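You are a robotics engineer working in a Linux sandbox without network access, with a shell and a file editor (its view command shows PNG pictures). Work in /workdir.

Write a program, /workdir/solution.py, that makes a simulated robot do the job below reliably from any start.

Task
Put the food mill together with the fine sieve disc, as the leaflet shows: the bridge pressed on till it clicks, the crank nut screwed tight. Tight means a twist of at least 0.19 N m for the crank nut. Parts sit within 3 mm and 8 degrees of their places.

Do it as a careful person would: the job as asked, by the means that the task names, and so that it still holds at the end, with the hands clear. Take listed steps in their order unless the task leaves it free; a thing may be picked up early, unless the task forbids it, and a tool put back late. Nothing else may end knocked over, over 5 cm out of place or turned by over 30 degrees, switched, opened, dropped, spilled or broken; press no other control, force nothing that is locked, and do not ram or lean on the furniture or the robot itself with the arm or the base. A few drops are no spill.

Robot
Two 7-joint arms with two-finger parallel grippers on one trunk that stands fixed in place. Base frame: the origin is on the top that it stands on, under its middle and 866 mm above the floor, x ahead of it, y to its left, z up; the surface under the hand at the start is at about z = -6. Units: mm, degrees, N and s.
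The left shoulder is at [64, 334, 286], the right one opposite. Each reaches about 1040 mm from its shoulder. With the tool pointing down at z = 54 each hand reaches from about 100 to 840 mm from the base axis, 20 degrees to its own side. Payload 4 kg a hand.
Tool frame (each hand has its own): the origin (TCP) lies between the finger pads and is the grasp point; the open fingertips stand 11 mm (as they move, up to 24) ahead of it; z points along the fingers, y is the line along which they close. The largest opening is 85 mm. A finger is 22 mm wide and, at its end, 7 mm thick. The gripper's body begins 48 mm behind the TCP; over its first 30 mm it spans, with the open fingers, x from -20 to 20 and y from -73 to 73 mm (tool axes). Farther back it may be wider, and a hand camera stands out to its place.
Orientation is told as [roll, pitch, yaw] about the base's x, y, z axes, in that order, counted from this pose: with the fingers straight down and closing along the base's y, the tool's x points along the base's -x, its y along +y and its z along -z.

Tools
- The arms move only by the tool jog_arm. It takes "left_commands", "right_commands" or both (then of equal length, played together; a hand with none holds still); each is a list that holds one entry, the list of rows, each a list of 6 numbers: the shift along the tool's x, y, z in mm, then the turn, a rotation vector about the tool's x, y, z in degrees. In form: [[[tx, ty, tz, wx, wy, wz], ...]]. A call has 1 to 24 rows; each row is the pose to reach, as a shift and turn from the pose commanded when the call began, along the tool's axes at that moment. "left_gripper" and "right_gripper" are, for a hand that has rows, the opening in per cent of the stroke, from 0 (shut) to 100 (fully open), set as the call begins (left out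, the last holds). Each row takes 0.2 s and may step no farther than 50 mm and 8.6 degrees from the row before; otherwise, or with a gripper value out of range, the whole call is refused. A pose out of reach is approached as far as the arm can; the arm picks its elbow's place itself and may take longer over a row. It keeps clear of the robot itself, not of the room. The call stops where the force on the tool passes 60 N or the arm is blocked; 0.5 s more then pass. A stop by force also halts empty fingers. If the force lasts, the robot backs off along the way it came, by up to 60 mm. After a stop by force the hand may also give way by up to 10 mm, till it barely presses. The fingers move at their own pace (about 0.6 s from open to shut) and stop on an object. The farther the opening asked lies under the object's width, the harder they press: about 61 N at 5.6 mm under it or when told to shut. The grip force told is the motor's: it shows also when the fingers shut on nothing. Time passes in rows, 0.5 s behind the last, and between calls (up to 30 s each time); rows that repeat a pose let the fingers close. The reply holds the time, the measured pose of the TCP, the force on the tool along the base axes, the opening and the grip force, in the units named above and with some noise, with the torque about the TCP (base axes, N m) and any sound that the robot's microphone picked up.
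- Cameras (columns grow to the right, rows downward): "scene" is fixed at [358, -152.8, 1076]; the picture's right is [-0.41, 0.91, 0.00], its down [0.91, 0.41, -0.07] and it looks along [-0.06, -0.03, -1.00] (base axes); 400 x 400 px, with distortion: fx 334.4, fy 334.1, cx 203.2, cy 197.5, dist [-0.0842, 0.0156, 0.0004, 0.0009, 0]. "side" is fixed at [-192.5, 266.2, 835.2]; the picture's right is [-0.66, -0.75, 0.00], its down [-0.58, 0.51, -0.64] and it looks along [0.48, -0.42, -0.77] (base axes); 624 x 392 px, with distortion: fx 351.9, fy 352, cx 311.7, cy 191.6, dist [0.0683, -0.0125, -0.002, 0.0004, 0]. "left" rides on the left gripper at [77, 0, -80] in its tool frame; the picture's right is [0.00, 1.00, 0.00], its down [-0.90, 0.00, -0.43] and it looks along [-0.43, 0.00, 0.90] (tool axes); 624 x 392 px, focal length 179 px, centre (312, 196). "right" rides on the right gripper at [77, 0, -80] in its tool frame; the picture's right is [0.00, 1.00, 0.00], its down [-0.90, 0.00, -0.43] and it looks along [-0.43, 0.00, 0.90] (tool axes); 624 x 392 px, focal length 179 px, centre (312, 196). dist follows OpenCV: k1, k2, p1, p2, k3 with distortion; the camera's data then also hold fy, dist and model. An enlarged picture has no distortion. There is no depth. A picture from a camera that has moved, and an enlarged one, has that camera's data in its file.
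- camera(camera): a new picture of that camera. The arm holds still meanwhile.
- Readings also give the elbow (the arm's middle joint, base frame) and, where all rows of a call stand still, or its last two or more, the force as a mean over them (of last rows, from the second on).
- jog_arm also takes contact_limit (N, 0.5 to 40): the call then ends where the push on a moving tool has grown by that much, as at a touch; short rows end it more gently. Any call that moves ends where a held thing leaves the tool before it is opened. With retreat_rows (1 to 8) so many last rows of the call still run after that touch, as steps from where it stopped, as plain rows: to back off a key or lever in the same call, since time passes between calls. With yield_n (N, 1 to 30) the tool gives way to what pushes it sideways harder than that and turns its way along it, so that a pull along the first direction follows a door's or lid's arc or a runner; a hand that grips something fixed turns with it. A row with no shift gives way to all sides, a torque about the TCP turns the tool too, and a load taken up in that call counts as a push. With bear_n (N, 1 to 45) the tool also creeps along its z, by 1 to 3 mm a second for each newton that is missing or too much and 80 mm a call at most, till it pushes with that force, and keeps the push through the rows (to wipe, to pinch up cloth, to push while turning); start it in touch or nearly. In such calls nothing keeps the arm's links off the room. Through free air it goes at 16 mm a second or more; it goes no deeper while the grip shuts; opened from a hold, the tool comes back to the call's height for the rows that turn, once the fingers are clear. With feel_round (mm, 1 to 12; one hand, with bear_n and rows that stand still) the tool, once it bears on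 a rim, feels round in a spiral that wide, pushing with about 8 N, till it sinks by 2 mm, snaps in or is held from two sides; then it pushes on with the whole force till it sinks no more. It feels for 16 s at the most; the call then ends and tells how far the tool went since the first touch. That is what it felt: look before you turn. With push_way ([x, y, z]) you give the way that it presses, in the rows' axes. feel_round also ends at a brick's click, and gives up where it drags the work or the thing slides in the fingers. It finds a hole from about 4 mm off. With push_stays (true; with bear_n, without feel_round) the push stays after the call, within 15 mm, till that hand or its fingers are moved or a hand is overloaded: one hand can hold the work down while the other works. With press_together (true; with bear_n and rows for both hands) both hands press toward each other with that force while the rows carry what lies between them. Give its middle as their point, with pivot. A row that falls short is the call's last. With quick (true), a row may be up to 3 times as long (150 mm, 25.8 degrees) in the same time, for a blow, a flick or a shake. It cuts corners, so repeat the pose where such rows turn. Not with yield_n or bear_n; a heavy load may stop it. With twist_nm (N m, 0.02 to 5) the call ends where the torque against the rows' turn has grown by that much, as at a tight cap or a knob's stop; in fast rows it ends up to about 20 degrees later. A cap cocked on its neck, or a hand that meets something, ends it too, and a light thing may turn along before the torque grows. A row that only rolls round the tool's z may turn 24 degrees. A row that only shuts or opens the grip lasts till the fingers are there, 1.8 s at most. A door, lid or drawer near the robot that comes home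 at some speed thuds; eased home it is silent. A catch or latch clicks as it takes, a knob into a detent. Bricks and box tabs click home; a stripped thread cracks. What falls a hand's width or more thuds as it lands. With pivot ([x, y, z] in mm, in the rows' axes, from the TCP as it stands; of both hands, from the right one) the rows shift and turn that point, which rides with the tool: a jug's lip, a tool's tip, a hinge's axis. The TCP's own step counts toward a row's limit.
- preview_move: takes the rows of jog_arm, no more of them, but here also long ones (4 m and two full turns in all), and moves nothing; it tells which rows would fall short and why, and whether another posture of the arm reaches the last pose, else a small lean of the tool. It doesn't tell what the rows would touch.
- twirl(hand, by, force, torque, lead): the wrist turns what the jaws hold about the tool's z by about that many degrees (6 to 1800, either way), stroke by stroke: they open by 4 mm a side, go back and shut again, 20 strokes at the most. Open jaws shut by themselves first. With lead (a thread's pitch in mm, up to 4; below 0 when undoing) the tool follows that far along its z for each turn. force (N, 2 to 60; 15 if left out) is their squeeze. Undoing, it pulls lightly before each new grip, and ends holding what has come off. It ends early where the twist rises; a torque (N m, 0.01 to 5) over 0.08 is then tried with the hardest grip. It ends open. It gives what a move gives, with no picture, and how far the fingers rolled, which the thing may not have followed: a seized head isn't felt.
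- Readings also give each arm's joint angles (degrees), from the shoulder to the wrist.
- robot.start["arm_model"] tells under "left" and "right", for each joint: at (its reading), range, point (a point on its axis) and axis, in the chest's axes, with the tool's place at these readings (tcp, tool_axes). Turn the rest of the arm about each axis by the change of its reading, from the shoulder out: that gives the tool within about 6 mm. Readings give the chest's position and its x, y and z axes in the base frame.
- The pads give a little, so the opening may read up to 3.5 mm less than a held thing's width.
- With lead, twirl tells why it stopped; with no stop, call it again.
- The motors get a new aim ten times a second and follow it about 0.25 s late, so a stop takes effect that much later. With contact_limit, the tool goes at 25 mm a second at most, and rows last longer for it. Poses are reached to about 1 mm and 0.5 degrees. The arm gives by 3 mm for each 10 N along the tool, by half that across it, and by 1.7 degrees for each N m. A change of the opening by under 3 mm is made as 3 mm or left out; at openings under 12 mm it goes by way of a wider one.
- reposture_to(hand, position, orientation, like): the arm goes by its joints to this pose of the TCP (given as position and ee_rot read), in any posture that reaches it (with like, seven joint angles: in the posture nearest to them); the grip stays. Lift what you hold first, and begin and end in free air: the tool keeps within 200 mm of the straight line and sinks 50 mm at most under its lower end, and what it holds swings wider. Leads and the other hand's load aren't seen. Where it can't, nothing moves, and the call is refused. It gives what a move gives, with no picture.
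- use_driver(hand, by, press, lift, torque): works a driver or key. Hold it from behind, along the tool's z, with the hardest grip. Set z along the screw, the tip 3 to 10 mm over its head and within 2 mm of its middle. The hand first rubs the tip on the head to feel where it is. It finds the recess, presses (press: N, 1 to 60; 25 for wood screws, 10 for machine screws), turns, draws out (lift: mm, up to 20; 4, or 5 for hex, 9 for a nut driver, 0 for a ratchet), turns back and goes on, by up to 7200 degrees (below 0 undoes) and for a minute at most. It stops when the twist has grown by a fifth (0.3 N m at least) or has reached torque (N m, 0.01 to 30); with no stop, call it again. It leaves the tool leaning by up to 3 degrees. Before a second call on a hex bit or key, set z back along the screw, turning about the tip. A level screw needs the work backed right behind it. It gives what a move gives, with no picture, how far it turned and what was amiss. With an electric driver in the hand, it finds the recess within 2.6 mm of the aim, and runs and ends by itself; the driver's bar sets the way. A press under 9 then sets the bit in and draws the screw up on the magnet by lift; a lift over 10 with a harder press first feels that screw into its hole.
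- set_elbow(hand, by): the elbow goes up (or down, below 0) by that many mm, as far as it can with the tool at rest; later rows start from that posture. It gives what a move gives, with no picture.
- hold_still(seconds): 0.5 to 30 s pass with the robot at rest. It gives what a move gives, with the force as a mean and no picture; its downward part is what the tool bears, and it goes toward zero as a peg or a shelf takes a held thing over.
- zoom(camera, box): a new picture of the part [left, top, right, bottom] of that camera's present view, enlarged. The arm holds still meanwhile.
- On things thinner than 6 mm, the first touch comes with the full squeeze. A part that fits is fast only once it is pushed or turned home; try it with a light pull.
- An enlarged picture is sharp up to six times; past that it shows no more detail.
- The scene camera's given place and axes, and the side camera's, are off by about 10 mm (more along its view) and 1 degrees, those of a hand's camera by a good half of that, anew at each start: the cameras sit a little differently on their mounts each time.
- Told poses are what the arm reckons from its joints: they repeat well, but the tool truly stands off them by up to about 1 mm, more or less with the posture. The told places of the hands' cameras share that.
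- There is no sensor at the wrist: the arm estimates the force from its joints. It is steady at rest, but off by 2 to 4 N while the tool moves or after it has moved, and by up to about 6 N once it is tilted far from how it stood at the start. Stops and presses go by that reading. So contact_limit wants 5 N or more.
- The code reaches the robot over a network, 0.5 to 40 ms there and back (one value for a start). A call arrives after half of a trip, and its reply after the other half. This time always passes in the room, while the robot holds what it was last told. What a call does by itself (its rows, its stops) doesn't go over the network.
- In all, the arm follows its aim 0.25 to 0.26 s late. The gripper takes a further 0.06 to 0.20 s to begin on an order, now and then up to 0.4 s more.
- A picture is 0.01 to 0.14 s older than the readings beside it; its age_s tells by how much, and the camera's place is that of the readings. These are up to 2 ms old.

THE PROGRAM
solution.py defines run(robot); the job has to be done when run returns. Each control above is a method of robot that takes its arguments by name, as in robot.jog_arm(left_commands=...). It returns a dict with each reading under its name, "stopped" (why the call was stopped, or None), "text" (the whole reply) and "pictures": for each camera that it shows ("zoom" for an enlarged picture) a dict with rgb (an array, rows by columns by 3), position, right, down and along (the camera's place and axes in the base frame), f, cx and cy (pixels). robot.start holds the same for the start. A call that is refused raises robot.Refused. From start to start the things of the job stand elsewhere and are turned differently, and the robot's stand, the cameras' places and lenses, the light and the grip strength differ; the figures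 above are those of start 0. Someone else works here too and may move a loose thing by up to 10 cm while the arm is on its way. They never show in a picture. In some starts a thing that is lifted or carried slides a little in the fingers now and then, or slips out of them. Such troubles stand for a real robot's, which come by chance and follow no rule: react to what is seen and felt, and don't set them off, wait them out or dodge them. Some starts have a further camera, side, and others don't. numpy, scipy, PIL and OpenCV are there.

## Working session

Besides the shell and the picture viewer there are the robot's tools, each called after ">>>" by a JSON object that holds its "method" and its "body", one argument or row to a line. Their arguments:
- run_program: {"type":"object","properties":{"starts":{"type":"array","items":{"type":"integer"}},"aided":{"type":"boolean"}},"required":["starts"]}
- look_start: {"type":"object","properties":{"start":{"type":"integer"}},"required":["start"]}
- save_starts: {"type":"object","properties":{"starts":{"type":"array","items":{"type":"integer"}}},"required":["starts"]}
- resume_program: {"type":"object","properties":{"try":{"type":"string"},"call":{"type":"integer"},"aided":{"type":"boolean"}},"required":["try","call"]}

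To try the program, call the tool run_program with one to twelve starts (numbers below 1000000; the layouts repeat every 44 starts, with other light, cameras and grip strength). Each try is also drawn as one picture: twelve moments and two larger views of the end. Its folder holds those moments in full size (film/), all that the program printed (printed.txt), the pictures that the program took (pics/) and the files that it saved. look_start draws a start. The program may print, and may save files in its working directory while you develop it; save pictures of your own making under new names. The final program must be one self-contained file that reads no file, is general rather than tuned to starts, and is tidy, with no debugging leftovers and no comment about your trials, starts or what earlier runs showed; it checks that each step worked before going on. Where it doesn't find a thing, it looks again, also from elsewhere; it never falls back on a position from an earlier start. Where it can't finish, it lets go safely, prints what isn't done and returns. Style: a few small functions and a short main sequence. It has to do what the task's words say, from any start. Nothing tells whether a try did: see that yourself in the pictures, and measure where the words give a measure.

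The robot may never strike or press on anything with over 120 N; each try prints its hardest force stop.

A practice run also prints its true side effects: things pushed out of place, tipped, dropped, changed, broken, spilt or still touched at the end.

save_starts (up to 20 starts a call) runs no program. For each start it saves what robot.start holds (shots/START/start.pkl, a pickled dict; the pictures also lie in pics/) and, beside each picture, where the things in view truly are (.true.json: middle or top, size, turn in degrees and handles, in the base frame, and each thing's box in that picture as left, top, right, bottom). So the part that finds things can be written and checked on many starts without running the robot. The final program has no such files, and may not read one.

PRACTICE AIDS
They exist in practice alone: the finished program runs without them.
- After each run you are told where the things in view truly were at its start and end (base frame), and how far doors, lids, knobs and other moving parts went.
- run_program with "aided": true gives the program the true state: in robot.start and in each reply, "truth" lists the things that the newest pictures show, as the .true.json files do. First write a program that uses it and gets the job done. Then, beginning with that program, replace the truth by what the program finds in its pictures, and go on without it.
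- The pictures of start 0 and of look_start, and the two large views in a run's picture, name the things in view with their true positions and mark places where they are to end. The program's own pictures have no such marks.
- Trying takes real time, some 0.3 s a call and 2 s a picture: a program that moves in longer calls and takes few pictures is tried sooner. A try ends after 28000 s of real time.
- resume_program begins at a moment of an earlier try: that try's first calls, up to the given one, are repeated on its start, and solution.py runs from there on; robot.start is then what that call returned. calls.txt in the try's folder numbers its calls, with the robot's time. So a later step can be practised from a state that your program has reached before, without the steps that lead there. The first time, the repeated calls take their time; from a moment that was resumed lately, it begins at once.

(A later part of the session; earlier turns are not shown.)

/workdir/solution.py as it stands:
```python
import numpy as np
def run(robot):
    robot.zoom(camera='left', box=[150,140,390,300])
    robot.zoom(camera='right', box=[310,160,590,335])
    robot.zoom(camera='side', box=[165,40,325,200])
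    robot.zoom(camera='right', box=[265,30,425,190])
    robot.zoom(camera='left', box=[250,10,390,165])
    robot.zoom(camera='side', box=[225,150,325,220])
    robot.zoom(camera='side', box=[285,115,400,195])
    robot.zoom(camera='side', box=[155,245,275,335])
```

View /workdir/runs/004_start0/pics/001_zoom.png

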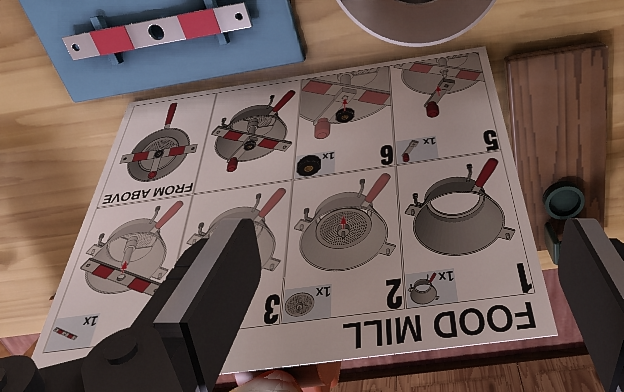

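View /workdir/runs/004_start0/pics/004_zoom.png

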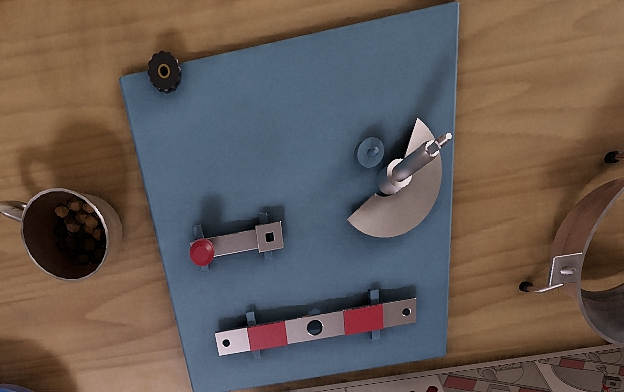

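View /workdir/runs/004_start0/pics/006_zoom.png

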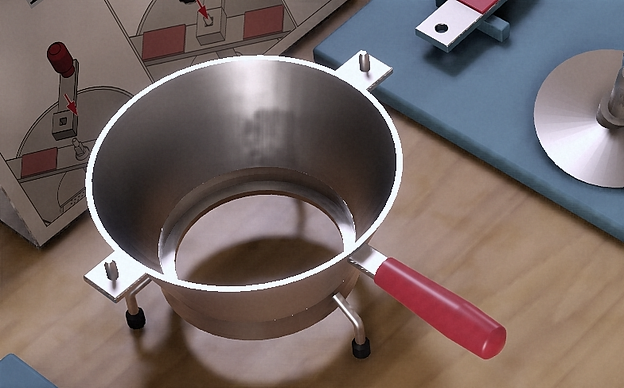

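View /workdir/runs/004_start0/pics/007_zoom.png

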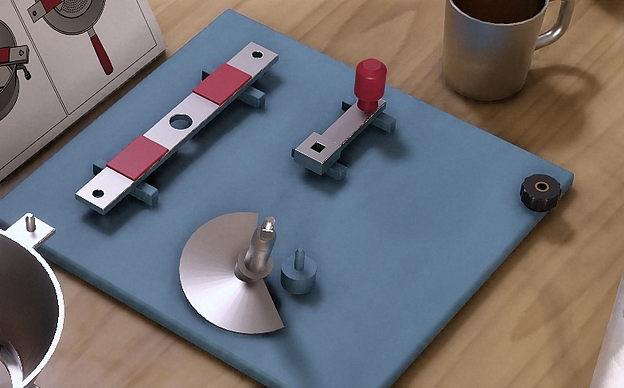

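View /workdir/runs/004_start0/pics/008_zoom.png

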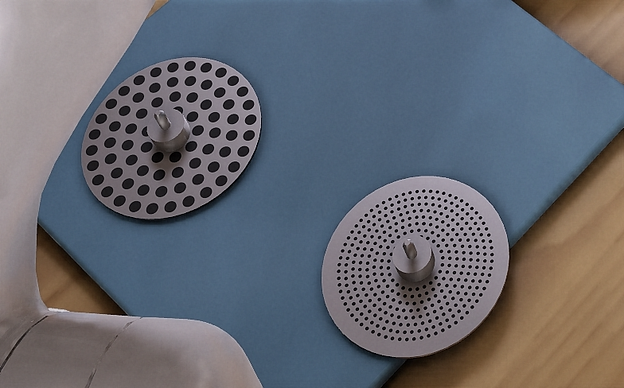

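View /workdir/runs/004_start0/film.png

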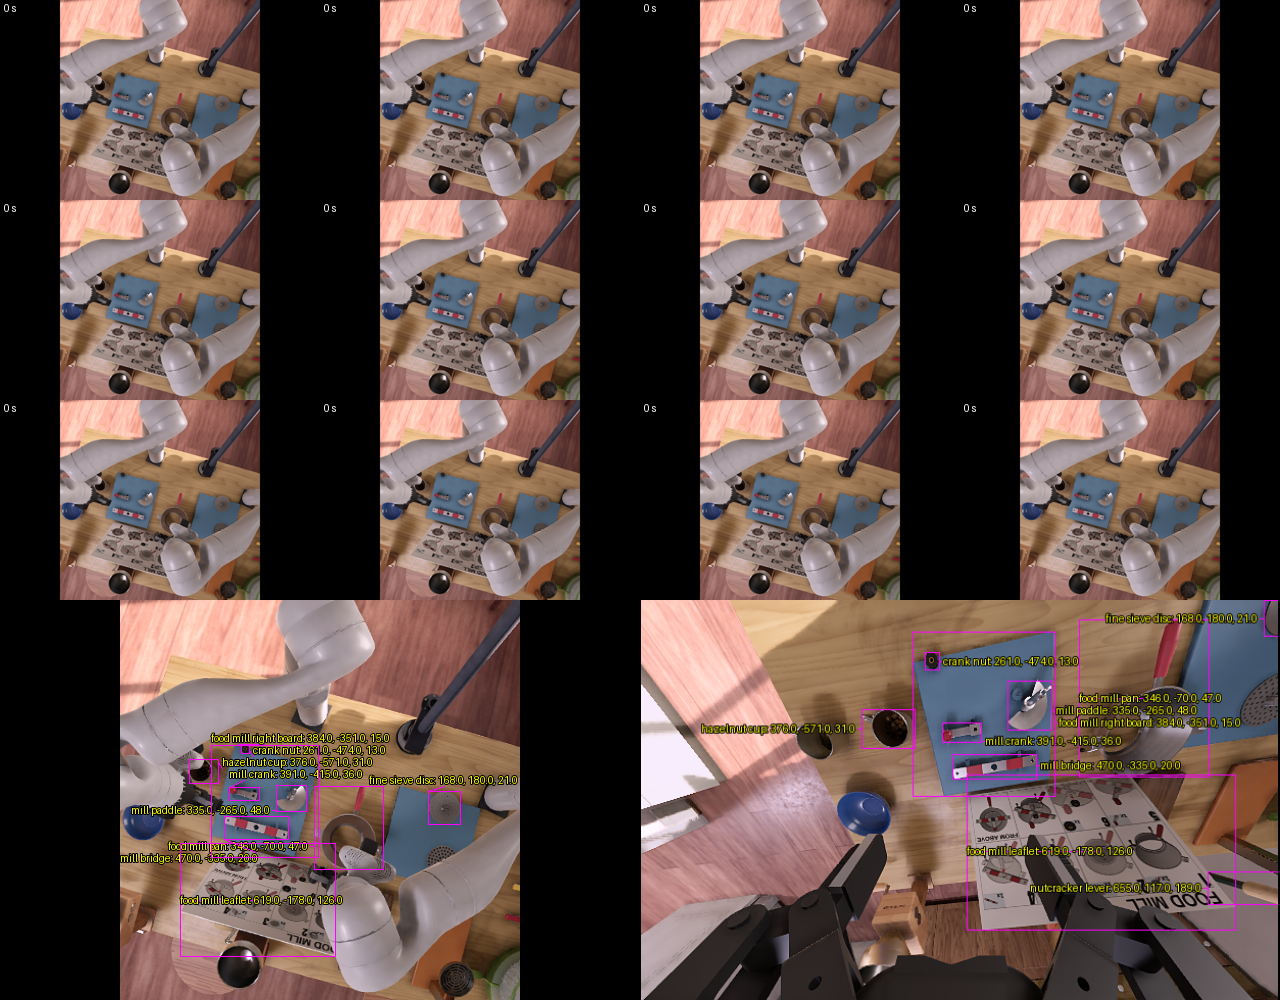

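```bash
cd /workdir; mkdir -p tmp dev; python3 - <<'E'
import json,glob,pickle,numpy as np,cv2
ims=[]
for s in range(44):
    T={}
    for f in glob.glob(f'shots/{s}/pics/*.true.json'):
        for t in json.load(open(f))['things']: T[t['name']]=t
    st=pickle.load(open(f'shots/{s}/start.pkl','rb'))
    def g(n):
        t=T.get(n)
        if not t: return '?'
        return '%d,%d,%d y%d t%d'%(*t['centre'],t['yaw'],t['tilt'])
    print(s,'pan',g('food mill pan'),T['food mill pan']['size'][0],'|disc',g('fine sieve disc'),'|pad',g('mill paddle'),'|nut',g('crank nut'),'|br',g('mill bridge'),'|cr t',T['mill crank']['tilt'],'| L',np.round(st['left_position']).astype(int),'R',np.round(st['right_position']).astype(int),len(st['pictures']))
    ims.append(st['pictures']['scene']['rgb'])
print(set(i.shape for i in ims))
M=np.vstack([np.hstack([cv2.resize(i,(400,400)) for i in ims[r*4:r*4+4]]) for r in range(3)])
cv2.imwrite('tmp/m.png',M[...,::-1])
E
```

```text
0 pan 346,-70,47 y-81 t0 200.0 |disc 168,180,21 y-136 t0 |pad 335,-265,48 y-50 t21 |nut 261,-474,13 y109 t0 |br 470,-335,20 y-80 t0 |cr t 0 | L [455 -67 398] R [ 422 -421  378] 4
1 pan 271,53,53 y-89 t0 197.0 |disc 249,243,27 y-155 t0 |pad 281,-116,52 y10 t21 |nut 224,-256,18 y-97 t0 |br 431,-198,24 y-86 t0 |cr t 0 | L [367  86 355] R [ 475 -266  347] 4
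2 pan 319,1,53 y-83 t0 205.0 |disc 151,210,25 y109 t13 |pad 314,-216,60 y-62 t0 |nut 218,-376,4 y14 t0 |br 450,-262,24 y-82 t0 |cr t 0 | L [537  83 343] R [ 422 -342  315] 4
3 pan 291,185,52 y-95 t0 196.0 |disc 211,405,27 y-102 t0 |pad 321,-14,53 y-93 t21 |nut 197,-97,18 y12 t0 |br 394,-93,26 y-91 t0 |cr t 0 | L [403 220 297] R [366 -88 362] 4
4 pan 279,198,54 y-95 t0 206.0 |disc 199,395,26 y-114 t0 |pad 299,-4,52 y168 t21 |nut 107,-181,5 y-177 t0 |br 364,-81,23 y-92 t0 |cr t 0 | L [392 240 382] R [371 -59 315] 4
5 pan 359,98,52 y-107 t0 198.0 |disc 296,370,26 y109 t0 |pad 271,-75,59 y-85 t0 |nut 131,-112,5 y-2 t0 |br 372,-166,24 y-105 t0 |cr t 0 | L [362 103 365] R [ 431 -161  306] 4
6 pan 319,-48,48 y-87 t0 199.0 |disc 163,151,22 y133 t0 |pad 343,-256,47 y78 t21 |nut 218,-303,12 y-113 t0 |br 426,-293,19 y-85 t0 |cr t 0 | L [458 -45 399] R [ 425 -461  315] 4
7 pan 374,115,51 y-88 t0 197.0 |disc 231,338,25 y-49 t0 |pad 348,-119,51 y167 t21 |nut 207,-93,10 y-101 t90 |br 435,-152,24 y-92 t0 |cr t 0 | L [359 112 388] R [ 434 -151  326] 4
8 pan 364,182,44 y-93 t0 198.0 |disc 236,374,18 y37 t0 |pad 313,-12,50 y-74 t0 |nut 268,-98,9 y138 t0 |br 429,-85,16 y-94 t0 |cr t 0 | L [317 203 388] R [372 -55 322] 4
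9 pan 297,150,44 y-85 t0 194.0 |disc 231,415,18 y165 t0 |pad 336,-69,44 y38 t21 |nut 149,-120,-2 y-177 t0 |br 434,-100,18 y-86 t0 |cr t 0 | L [407 212 314] R [ 448 -102  294] 4
10 pan 369,111,54 y-102 t0 205.0 |disc 321,310,26 y-34 t0 |pad 280,-81,61 y-82 t0 |nut 118,-215,6 y-64 t0 |br 397,-173,25 y-102 t0 |cr t 0 | L [359 111 400] R [ 407 -215  373] 4
11 pan 354,116,51 y-101 t0 203.0 |disc 301,301,24 y84 t0 |pad 271,-67,57 y-84 t0 |nut 165,-133,15 y-121 t0 |br 373,-161,22 y-104 t0 |cr t 0 | L [422 183 340] R [ 404 -220  373] 4
12 pan 342,139,50 y-106 t0 194.0 |disc 295,397,24 y-37 t0 |pad 281,-46,49 y100 t21 |nut 183,-236,15 y154 t0 |br 364,-154,22 y-101 t0 |cr t 0 | L [476 262 341] R [ 433 -155  336] 4
13 pan 335,158,54 y-92 t0 208.0 |disc 239,363,26 y28 t0 |pad 278,21,48 y-60 t31 |nut 243,-130,18 y162 t0 |br 409,-114,25 y-90 t0 |cr t 0 | L [416 195 391] R [ 359 -112  390] 4
14 pan 325,112,45 y-85 t0 199.0 |disc 220,272,19 y9 t0 |pad 304,-96,53 y-66 t0 |nut 250,-244,11 y-165 t0 |br 443,-148,18 y-86 t0 |cr t 0 | L [419 190 380] R [ 423 -181  381] 4
15 pan 376,126,44 y-101 t0 196.0 |disc 287,345,18 y141 t0 |pad 324,-114,45 y81 t21 |nut 202,-127,11 y56 t0 |br 417,-145,18 y-98 t0 |cr t 0 | L [341 158 377] R [ 350 -137  394] 4
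16 pan 347,76,43 y-96 t0 197.0 |disc 290,388,18 y110 t0 |pad 354,-114,43 y-125 t21 |nut 176,-200,-3 y78 t0 |br 411,-198,15 y-99 t0 |cr t 0 | L [432 156 288] R [ 474 -267  287] 4
17 pan 335,11,51 y-84 t0 198.0 |disc 156,192,25 y126 t0 |pad 332,-197,59 y-58 t0 |nut 242,-299,9 y-128 t45 |br 466,-237,24 y-78 t0 |cr t 0 | L [541  50 299] R [ 363 -281  349] 4
18 pan 339,66,48 y-104 t0 200.0 |disc 297,275,21 y-173 t0 |pad 255,-111,55 y-85 t0 |nut 117,-209,5 y22 t43 |br 357,-205,20 y-105 t0 |cr t 0 | L [437 143 344] R [ 455 -298  330] 4
19 pan 319,79,47 y-97 t0 193.0 |disc 236,315,23 y13 t0 |pad 320,-110,47 y167 t21 |nut 173,-168,13 y66 t0 |br 360,-209,20 y-100 t0 |cr t 0 | L [359 111 390] R [ 377 -264  391] 4
20 pan 284,-19,46 y-87 t0 204.0 |disc 152,186,16 y-88 t10 |pad 282,-217,53 y-67 t0 |nut 171,-300,-2 y-44 t0 |br 408,-277,18 y-87 t0 |cr t 0 | L [459  30 368] R [ 411 -473  369] 4
21 pan 293,112,44 y-101 t0 197.0 |disc 248,342,19 y170 t0 |pad 254,-73,51 y-80 t0 |nut 79,-147,-2 y97 t0 |br 375,-159,17 y-100 t0 |cr t 0 | L [434 151 335] R [ 412 -205  363] 4
22 pan 314,-15,52 y-93 t0 203.0 |disc 169,179,21 y158 t8 |pad 295,-215,57 y-72 t0 |nut 247,-315,16 y96 t0 |br 427,-284,22 y-92 t0 |cr t 0 | L [543 -30 333] R [ 446 -408  353] 4
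23 pan 382,147,44 y-99 t0 195.0 |disc 318,422,19 y-10 t0 |pad 307,-54,52 y-78 t0 |nut 205,-149,10 y24 t0 |br 420,-134,18 y-98 t0 |cr t 0 | L [419 188 384] R [ 352 -132  378] 4
24 pan 338,76,46 y-102 t0 199.0 |disc 281,402,21 y87 t0 |pad 286,-125,53 y-78 t0 |nut 205,-266,11 y155 t0 |br 410,-204,18 y-98 t0 |cr t 0 | L [444 123 332] R [ 373 -269  356] 4
25 pan 354,102,53 y-104 t0 205.0 |disc 297,290,25 y162 t0 |pad 279,-82,53 y-40 t11 |nut 104,-110,4 y-154 t0 |br 355,-165,23 y-104 t0 |cr t 0 | L [428 167 321] R [ 472 -270  298] 4
26 pan 280,142,48 y-94 t0 193.0 |disc 190,361,24 y157 t0 |pad 253,-80,49 y56 t21 |nut 101,-196,15 y98 t0 |br 342,-145,23 y-96 t0 |cr t 0 | L [475 264 289] R [ 355 -123  389] 4
27 pan 298,-79,53 y-75 t0 205.0 |disc 151,105,25 y-104 t13 |pad 337,-291,59 y-58 t0 |nut 217,-397,5 y-78 t0 |br 467,-330,24 y-78 t0 |cr t 0 | L [457 -53 372] R [ 400 -420  321] 4
28 pan 279,176,50 y-94 t0 198.0 |disc 197,435,24 y146 t0 |pad 321,-57,52 y-36 t10 |nut 213,-214,16 y-161 t0 |br 401,-119,24 y-90 t0 |cr t 0 | L [461 288 338] R [ 442 -125  291] 4
29 pan 333,-62,47 y-86 t0 198.0 |disc 159,185,18 y147 t11 |pad 293,-259,55 y-69 t0 |nut 215,-350,13 y8 t0 |br 428,-317,20 y-89 t0 |cr t 0 | L [460   0 369] R [ 435 -452  349] 4
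30 pan 329,141,52 y-82 t0 203.0 |disc 228,366,25 y89 t0 |pad 320,-73,58 y-63 t0 |nut 251,-146,16 y-142 t0 |br 452,-124,23 y-83 t0 |cr t 0 | L [422 185 379] R [ 416 -195  343] 4
31 pan 356,140,47 y-98 t0 195.0 |disc 244,352,21 y-5 t0 |pad 290,-61,54 y-74 t0 |nut 141,-134,1 y157 t0 |br 412,-136,20 y-94 t0 |cr t 0 | L [466 279 309] R [ 426 -174  360] 4
32 pan 316,138,50 y-96 t0 205.0 |disc 188,326,22 y86 t0 |pad 329,-15,47 y-102 t27 |nut 156,-199,2 y-159 t0 |br 410,-138,19 y-91 t0 |cr t 0 | L [410 208 376] R [ 419 -188  315] 4
33 pan 259,133,48 y-101 t0 196.0 |disc 190,433,22 y44 t0 |pad 295,-34,47 y-125 t25 |nut 111,-161,1 y-18 t0 |br 367,-142,20 y-93 t0 |cr t 0 | L [469 275 360] R [ 424 -178  307] 4
34 pan 354,51,51 y-84 t0 199.0 |disc 198,328,24 y-121 t0 |pad 311,-166,59 y-66 t0 |nut 240,-297,16 y-176 t0 |br 449,-218,24 y-86 t0 |cr t 0 | L [360 109 383] R [ 463 -284  361] 4
35 pan 312,-32,45 y-86 t0 200.0 |disc 159,213,18 y-66 t0 |pad 298,-231,51 y-62 t0 |nut 202,-324,3 y111 t57 |br 425,-274,16 y-82 t0 |cr t 0 | L [543  22 331] R [ 461 -460  376] 4
36 pan 373,-47,49 y-75 t0 202.0 |disc 179,108,23 y73 t0 |pad 363,-249,57 y-56 t0 |nut 275,-430,1 y-125 t0 |br 508,-281,21 y-76 t0 |cr t 0 | L [540  56 339] R [ 360 -286  353] 4
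37 pan 362,145,49 y-94 t0 205.0 |disc 271,410,21 y84 t0 |pad 292,-49,56 y-74 t0 |nut 162,-203,6 y56 t90 |br 421,-122,21 y-93 t0 |cr t 0 | L [412 204 371] R [ 420 -187  349] 4
38 pan 332,159,44 y-92 t0 195.0 |disc 233,417,18 y-58 t0 |pad 321,-93,44 y78 t21 |nut 133,-181,-2 y55 t0 |br 377,-126,17 y-96 t0 |cr t 0 | L [426 172 303] R [367 -82 332] 4
39 pan 299,91,51 y93 t0 199.0 |disc 222,306,25 y133 t0 |pad 241,-122,59 y-76 t0 |nut 118,-192,9 y120 t49 |br 368,-198,24 y-96 t0 |cr t 0 | L [430 164 363] R [ 417 -194  347] 4
40 pan 276,190,51 y-75 t0 204.0 |disc 158,445,24 y25 t0 |pad 336,20,50 y-126 t21 |nut 187,-86,6 y-30 t20 |br 434,-47,21 y-80 t0 |cr t 0 | L [380 260 373] R [375 -26 322] 4
41 pan 339,82,45 y-83 t0 203.0 |disc 205,337,17 y-107 t0 |pad 366,-54,42 y-133 t41 |nut 288,-303,9 y33 t0 |br 456,-178,17 y-83 t0 |cr t 0 | L [420 186 351] R [ 480 -256  290] 4
42 pan 332,-79,51 y-67 t0 203.0 |disc 202,115,24 y171 t0 |pad 420,-268,50 y110 t21 |nut 330,-362,15 y112 t0 |br 513,-320,22 y-77 t0 |cr t 0 | L [460 -10 402] R [ 452 -431  303] 4
43 pan 294,150,54 y-98 t0 206.0 |disc 216,409,25 y-11 t13 |pad 298,-34,53 y-92 t21 |nut 189,-123,17 y-117 t0 |br 356,-126,24 y-96 t0 |cr t 0 | L [407 215 297] R [ 441 -128  344] 4
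{(400, 400, 3)}
```

View /workdir/tmp/m.png

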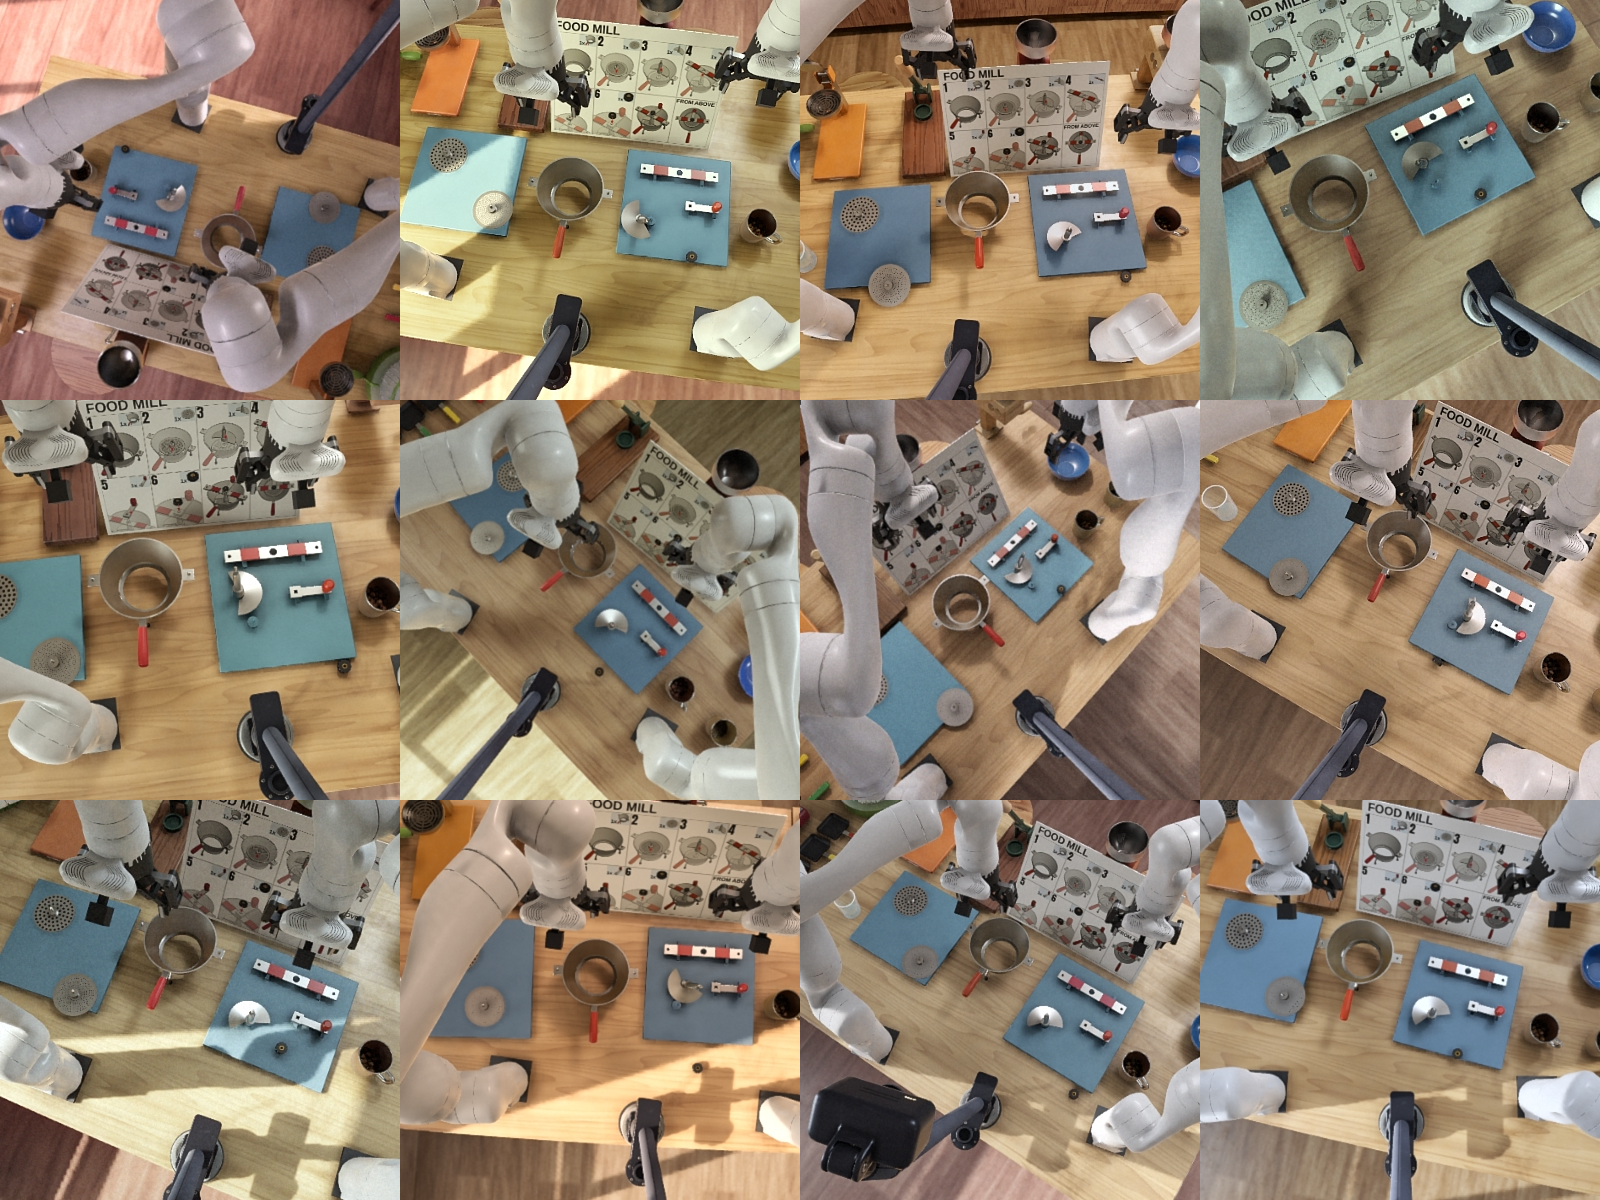

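```bash
cd /workdir; cat > dev/lib0.py <<'E'
import numpy as np, cv2, json, time
from scipy.spatial.transform import Rotation as Rot
DOWN = np.diag([-1., 1., -1.])
def rot(axis, deg):
    a=np.asarray(axis,float); return Rot.from_rotvec(a/np.linalg.norm(a)*deg, degrees=True).as_matrix()
def rz(d): return rot([0,0,1],d)
def ry(d): return rot([0,1,0],d)
def rx(d): return rot([1,0,0],d)
def V(*a): return np.array(a,float)
class Arm:
    def __init__(s, robot, side):
        s.robot, s.side = robot, side
        s.take(robot.start)
        s.cp=V(77,0,-80); s.cR=np.array([[0,1,0],[-0.9026,0,-0.4305],[-0.4305,0,0.9026]]).T
    def take(s, r):
        s.r=r
        s.p=np.array(r[s.side+'_position']); s.R=Rot.from_euler('xyz',r[s.side+'_ee_rot'],degrees=True).as_matrix()@DOWN
        s.w=r[s.side+'_grip_width']; s.F=np.array(r[s.side+'_contact_force']); s.T=np.array(r[s.side+'_ft_torque'])
        return r
    def jog(s, rows, grip=None, **kw):
        kw[s.side+'_commands']=[[[float(x) for x in r] for r in rows]]
        if grip is not None: kw[s.side+'_gripper']=float(np.clip(grip/0.85,0,100))
        return s.take(s.robot.jog_arm(**kw))
    def go(s, p, R=None, grip=None, step=40, hold=0, **kw):
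        R=s.R if R is None else R
        while True:
            d=s.R.T@(np.asarray(p,float)-s.p); w=Rot.from_matrix(s.R.T@R).as_rotvec(degrees=True)
            n=int(max(np.linalg.norm(d)/step,np.linalg.norm(w)/8))+1
            rows=[np.r_[d,w]*min(i,n)/n for i in range(1,n+1+hold)]
            r=s.jog(rows[:24],grip,**kw)
            if n<=24 or r['stopped']: return r
    def show(s,tag=''):
        extra=[l for l in s.r['text'].split('\n') if not l.startswith(('left_','right_','chest','time_s'))]
        print(tag,s.side,'t',s.r['time_s'],'p',s.p,'e',s.r[s.side+'_ee_rot'],'w',s.w,'F',s.F,'T',s.T,'stop',s.r['stopped'],extra)
    def zoom(s, point, radius):
        c=(s.R@s.cR).T@(np.asarray(point,float)-s.p-s.R@s.cp)
        u,v=312+179.4*c[0]/c[2],196+179.4*c[1]/c[2]
        h=np.clip(179.4*radius/c[2],33,196); w=h*624/392
        u=np.clip(u,w,624-w); v=np.clip(v,h,392-h)
        return s.robot.zoom(camera=s.side,box=[int(round(x)) for x in (u-w,v-h,u+w,v+h)])
    def view(s, point, R, dist, ang=0):
        """camera dist from point; ang: degrees of the ray from tool z toward the fingers"""
        ray=R@V(-np.sin(np.radians(ang)),0,np.cos(np.radians(ang)))
        return s.go(np.asarray(point,float)-ray*dist-R@s.cp,R)
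def truth(r):
    return {t['name']:t for t in r['truth']}
E
cat dev/lib0.py > solution.py; cat >> solution.py <<'E'
def run(robot):
    L,R=Arm(robot,'left'),Arm(robot,'right')
    T=truth(robot.start); print(T)
    c=lambda n:V(*T[n]['centre'])
    lf=c('food mill leaflet')
    R.go(V(400,lf[1]-80,330),ry(-20)@DOWN); R.show()
    for dy in (140,0,-140):
        for dz in (40,-70):
            r=R.zoom(lf+V(dz*0.6,dy,dz),65)
    print(r.keys(), r['text'])
    R.go(V(380,-250,330),DOWN)
    for n,rad,d in (('mill paddle',60,260),('mill crank',40,260),('mill bridge',70,270),('crank nut',20,260)):
        R.view(c(n),DOWN,d); R.show(n); R.zoom(c(n),rad)
        R.view(c(n),ry(-30)@DOWN,d,25); R.show(n); R.zoom(c(n),rad)
        R.view(c(n),rz(80)@ry(-30)@DOWN,d,25); R.show(n); R.zoom(c(n),rad)
    R.go(V(380,-330,330),DOWN)
    for n,rad,d,o in (('food mill pan',100,270,V(30,0,20)),('fine sieve disc',60,230,0)):
        L.view(c(n)+o,DOWN,d); L.show(n); L.zoom(c(n)+o,rad)
        L.view(c(n)+o,rz(-85)@ry(-35)@DOWN,d,25); L.show(n); L.zoom(c(n)+o,rad)
        L.view(c(n)+o,rz(-30 if rad>80 else -130)@ry(-30)@DOWN,d,25); L.show(n); L.zoom(c(n)+o,rad)
    print(L.r['text'],L.r['pictures'].keys())
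E
```

```text
(no output)
```

>>> {"method": "run_program", "body": {
  "starts": [34],
  "aided": true
}}

```text
start 34: the program ran to its end; ended at 37 s after 45 calls; force stops 0; side effects: none; picture: runs/005_start34/film.png
truly, at the start (base frame, mm): food mill pan middle [354.0, 51.0, 51.0], turned -84.0 degrees; fine sieve disc middle [198.0, 328.0, 24.0], turned -121.0 degrees; mill paddle middle [311.0, -166.0, 59.0], turned -66.0 degrees; mill crank middle [361.0, -285.0, 39.0], turned -86.0 degrees; mill bridge middle [449.0, -218.0, 24.0], turned -86.0 degrees; crank nut middle [240.0, -297.0, 16.0], turned -176.0 degrees; nutcracker lever middle [674.0, 227.0, 220.0], turned to -0.0 degrees (shut 0.0, open 62.0); food mill leaflet middle [614.0, -81.0, 130.0], turned -86.0 degrees; food mill right board middle [361.0, -224.0, 18.0], turned -86.0 degrees; hazelnut cup middle [329.0, -434.0, 35.0], turned -116.0 degrees; nut mill crank middle [744.0, -178.0, 94.0], turned to 0.0 degrees (shut 0.0, open 360.0); muesli bowl middle [536.0, -545.0, 23.0], turned 94.0 degrees; food mill left board middle [321.0, 318.0, 3.0], turned -86.0 degrees
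truly, at the end (base frame, mm): food mill pan middle [354.0, 51.0, 51.0], turned -84.0 degrees; fine sieve disc middle [198.0, 328.0, 24.0], turned -121.0 degrees; mill paddle middle [311.0, -166.0, 59.0], turned -66.0 degrees; mill crank middle [361.0, -285.0, 39.0], turned -86.0 degrees; mill bridge middle [449.0, -218.0, 24.0], turned -86.0 degrees; crank nut middle [240.0, -297.0, 16.0], turned -176.0 degrees; juice glass middle [247.0, 506.0, 43.0], turned 94.0 degrees; food mill left board middle [321.0, 318.0, 3.0], turned -86.0 degrees; coarse sieve disc middle [380.0, 379.0, 24.0], turned -86.0 degrees; hazelnut cup middle [329.0, -434.0, 35.0], turned -116.0 degrees; food mill right board middle [361.0, -224.0, 18.0], turned -86.0 degrees; raclette pan middle [148.0, 701.0, 8.0], turned 4.0 degrees; raclette pan middle [246.0, 708.0, 8.0], turned 4.0 degrees; raclette pan middle [343.0, 715.0, 8.0], turned 4.0 degrees; raclette cheese slice middle [38.0, 721.0, 5.0]; oat cup middle [341.0, -594.0, 35.0], turned -116.0 degrees
truly, parts that move: nutcracker lever turns from 0 (shut) to 62 (open) degrees: -0 at the start, -0 to -0 on the way, -0 at the end; nut mill crank turns from 0 (shut) to 360 (open) degrees: 0 at the start, 0 to 0 on the way, 0 at the end; oat flaker crank turns from 0 (shut) to 360 (open) degrees: 0 at the start, 0 to 0 on the way, 0 at the end
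 shoulder); short by 10.0 mm and 7.0 degrees)', "right joints allow a turn about the tool's z of: [320.0, -90.0]"]
food mill pan left t 25.6 p [460.9  50.4 261. ] e [0.0, 0.1, 0.0] w 85.1 F [-1.5 -1.2 -0.6] T [ 0.26 -0.33  0.01] stop None ["left joints allow a turn about the tool's z of: [80.0, -360.0]"]
food mill pan left t 29.3 p [373.9 176.3 185. ] e [0.1, -35.2, -84.8] w 85.1 F [-0.9 -1.1 -0.7] T [ 0.15 -0.09 -0.07] stop None ["left joints allow a turn about the tool's z of: [0.0, -360.0]"]
food mill pan left t 31.6 p [283.6 108.4 194.4] e [0.2, -30.0, -30.4] w 85.1 F [-1.  -0.1 -0.1] T [ 0.24 -0.16 -0.04] stop None ["left joints allow a turn about the tool's z of: [110.0, -290.0]"]
fine sieve disc left t 33.3 p [274.8 327.8 174.4] e [-0.4, 0.1, -0.1] w 85.1 F [ 0.4 -0.8  0. ] T [ 0.2   0.03 -0.01] stop None ["left joints allow a turn about the tool's z of: [110.0, -350.0]"]
fine sieve disc left t 35.9 p [209.9 397.5 130.3] e [-5.2, -27.3, -63.2] w 85.1 F [-0.3 -1.7  0.9] T [ 0.26 -0.08  0.08] stop None ["left hand out of reach, approached as far as the arm can: row 10 (row 10: the arm would meet the robot's body; short by 8.0 mm and 6.0 degrees)", "left joints allow a turn about the tool's z of: [0.0, -360.0]"]
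fine sieve disc left t 36.6 p [209.9 397.3 130.2] e [-5.3, -27.2, -64.2] w 85.1 F [ 0.3 -1.3  0.8] T [ 0.3  -0.05  0.05] stop None ["left hand out of reach, approached as far as the arm can: row 1 (row 1: the arm would meet the robot's body; short by 4.0 mm and 6.0 degrees)", "left joints allow a turn about the tool's z of: [0.0, -360.0]"]
time_s: 36.6
left_position: [209.9, 397.3, 130.2]
left_ee_rot: [-5.3, -27.2, -64.2]
left_contact_force: [0.3, -1.3, 0.8]
left_ft_torque: [0.3, -0.05, 0.05]
left_grip_width: 85.1
left_gripper_force: 0.0
left_joint angles: [-81.9, 106.5, -147.7, 140.4, 45.3, 109.8, 175.3]
left_elbow: [100.0, 733.2, 170.0]
left hand out of reach, approached as far as the arm can: row 1 (row 1: the arm would meet the robot's body; short by 4.0 mm and 6.0 degrees)
right_position: [379.6, -330.7, 330.3]
right_ee_rot: [0.3, -0.1, -0.2]
right_contact_force: [-1.2, -0.5, -1.7]
right_ft_torque: [0.15, -0.21, -0.06]
right_grip_width: 85.1
right_gripper_force: 0.1
right_joint angles: [-62.3, 38.5, -107.0, 99.1, 36.5, 92.9, 133.1]
right_elbow: [168.0, -563.9, 619.0]
left joints allow a turn about the tool's z of: [0.0, -360.0]
chest position: [0.0, -0.1, 285.9]
chest axes: [[1.0, 0.0, 0.0], [0.0, 1.0, 0.0], [0.0, 0.0, 1.0]] dict_keys([])
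```

```bash
cd /workdir; cat > dev/mont.py <<'E'
#!/usr/bin/env python3
"""mont.py out cols files... : montage"""
import sys,cv2,numpy as np,os
def mont(ims,cols,size=(624,392),labels=None):
    out=[]
    for k,i in enumerate(ims):
        s=min(size[0]/i.shape[1],size[1]/i.shape[0]); j=cv2.resize(i,None,fx=s,fy=s,interpolation=cv2.INTER_AREA) if abs(s-1)>1e-3 else i
        c=np.zeros((size[1],size[0],3),np.uint8); j=j[:size[1],:size[0]]; c[:j.shape[0],:j.shape[1]]=j
        if labels: cv2.putText(c,labels[k],(3,14),0,0.45,(0,255,255),1,cv2.LINE_AA)
        out.append(c)
    while len(out)%cols: out.append(out[0]*0)
    return np.vstack([np.hstack(out[i:i+cols]) for i in range(0,len(out),cols)])
if __name__=='__main__':
    ims=[cv2.imread(f) for f in sys.argv[3:]]
    if os.environ.get('FLIP'): ims=[i[::-1,::-1].copy() for i in ims]
    sc=float(os.environ.get('SC',1))
    cv2.imwrite(sys.argv[1],mont(ims,int(sys.argv[2]),(int(624*sc),int(392*sc)),[os.path.basename(f)[:-4] for f in sys.argv[3:]]))
E
chmod +x dev/mont.py; P=runs/005_start34/pics; ls $P | tr '\n' ' '; grep -a "^mill\|^crank" runs/005_start34/printed.txt | cut -c1-400; Z=($(ls $P/*zoom.png)); FLIP=1 dev/mont.py tmp/a.png 3 ${Z[0]} ${Z[2]} ${Z[4]} ${Z[1]} ${Z[3]} ${Z[5]}; FLIP=1 dev/mont.py tmp/b.png 3 ${Z[@]:6:12};  FLIP=1 dev/mont.py tmp/c.png 3 ${Z[@]:18:6}
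```

```text
000_left.json 000_left.png 000_right.json 000_right.png 000_scene.json 000_scene.png 000_side.json 000_side.png 002_zoom.json 002_zoom.png 003_zoom.json 003_zoom.png 004_zoom.json 004_zoom.png 005_zoom.json 005_zoom.png 006_zoom.json 006_zoom.png 007_zoom.json 007_zoom.png 010_zoom.json 010_zoom.png 013_zoom.json 013_zoom.png 015_zoom.json 015_zoom.png 017_zoom.json 017_zoom.png 019_zoom.json 019_zoom.png 022_zoom.json 022_zoom.png 024_zoom.json 024_zoom.png 027_zoom.json 027_zoom.png 029_zoom.json 029_zoom.png 031_zoom.json 031_zoom.png 033_zoom.json 033_zoom.png 035_zoom.json 035_zoom.png 039_zoom.json 039_zoom.png 042_zoom.json 042_zoom.png 044_zoom.json 044_zoom.png 046_zoom.json 046_zoom.png 049_zoom.json 049_zoom.png 051_zoom.json 051_zoom.png mill paddle right t 4.2 p [ 388.8 -166.2  238. ] e [-0.3, 0.1, -0.3] w 85.1 F [-0.7 -0.5 -1.4] T [ 0.08 -0.2  -0.1 ] stop None ["right joints allow a turn about the tool's z of: [330.0, -90.0]"]
mill paddle right t 6.6 p [ 218.3 -166.4  182.2] e [0.2, -27.7, -0.1] w 85.1 F [ 0.1  1.1 -2. ] T [-0.01 -0.07 -0.11] stop None ['right hand out of reach, approached as far as the arm can: row 5 (row 5: joint 4 at its end (1 is at the shoulder); short by 15.0 mm and 2.0 degrees)', "right joints allow a turn about the tool's z of: [240.0, -170.0]"]
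mill paddle right t 7.4 p [ 219.1 -167.4  182. ] e [0.1, -27.7, 0.4] w 85.1 F [-0.9  1.4 -2.5] T [-0.08 -0.27  0.02] stop None ['right hand out of reach, approached as far as the arm can: row 1 (row 1: joint 4 at its end (1 is at the shoulder); short by 11.0 mm and 7.0 degrees)', "right joints allow a turn about the tool's z of: [240.0, -170.0]"]
mill crank right t 9.3 p [ 438.3 -284.4  220. ] e [0.0, 0.4, 0.2] w 85.1 F [-1.  -0.4 -2.3] T [-0.01 -0.1  -0.13] stop None ["right joints allow a turn about the tool's z of: [350.0, -70.0]"]
mill crank right t 10.8 p [ 313.2 -284.5  176. ] e [-0.3, -20.7, -0.2] w 85.1 F [-0.5  2.5 -2. ] T [-0.24 -0.42 -0.08] stop None ['right hand out of reach, approached as far as the arm can: row 4 (row 4: joint 4 at its end (1 is at the shoulder); short by 23.0 mm and 4.0 degrees)', "right joints allow a turn about the tool's z of: [310.0, -100.0]"]
mill crank right t 12.1 p [ 316.5 -288.7  177. ] e [0.1, -20.7, 3.4] w 85.1 F [-2.2 -0.1 -2.5] T [-0.04 -0.51  0.07] stop None ['right hand out of reach, approached as far as the arm can: row 1 (row 1: joint 4 at its end (1 is at the shoulder); short by 6.0 mm and 4.0 degrees)', "right joints allow a turn about the tool's z of: [330.0, -100.0]"]
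mill bridge right t 14.6 p [ 525.9 -217.9  213.6] e [-0.3, 0.0, 0.1] w 85.1 F [-0.8  0.3 -1.8] T [-0.12 -0.04 -0.06] stop None ["right joints allow a turn about the tool's z of: [360.0, -60.0]"]
mill bridge right t 17.5 p [ 351.8 -217.3  154.3] e [0.2, -27.1, 0.0] w 85.1 F [-0.4  1.3 -1.7] T [-0.18 -0.21  0.02] stop None ['right hand out of reach, approached as far as the arm can: row 6 (row 6: joint 4 at its end (1 is at the shoulder); short by 19.0 mm and 3.0 degrees)', "right joints allow a turn about the tool's z of: [250.0, -110.0]"]
mill bridge right t 18.7 p [ 356.6 -222.4  155.3] e [0.3, -27.0, 3.7] w 85.1 F [-1.2  0.3 -3.2] T [-0.03 -0.42 -0.07] stop None ['right hand out of reach, approached as far as the arm can: row 1 (row 1: joint 4 at its end (1 is at the shoulder); short by 7.0 mm and 4.0 degrees)', "right joints allow a turn about the tool's z of: [250.0, -110.0]"]
crank nut right t 20.2 p [ 317.8 -297.1  196.5] e [0.3, -0.2, 0.2] w 85.1 F [-0.9  1.  -0.7] T [-0.04 -0.11 -0.04] stop None ["right joints allow a turn about the tool's z of: [340.0, -100.0]"]
crank nut right t 21.5 p [ 250.2 -297.2  174.8] e [-0.5, -10.8, 0.1] w 85.1 F [ 0.9 -0.3  0. ] T [0.06 0.01 0.03] stop None ['right hand out of reach, approached as far as the arm can: row 2 (row 2: joint 4 at its end (1 is at the shoulder); short by 7.0 mm and 1.0 degrees)', "right joints allow a turn about the tool's z of: [320.0, -90.0]"]
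crank nut right t 22.2 p [ 250.3 -297.5  174.9] e [-0.3, -10.7, 1.1] w 85.1 F [ 0.9  0.4 -0.2] T [ 0.01  0.   -0.02] stop None ['right hand out of reach, approached as far as the arm can: row 1 (row 1: joint 4 at its end (1 is at the shoulder); short by 10.0 mm and 7.0 degrees)', "right joints allow a turn about the tool's z of: [320.0, -90.0]"]
```

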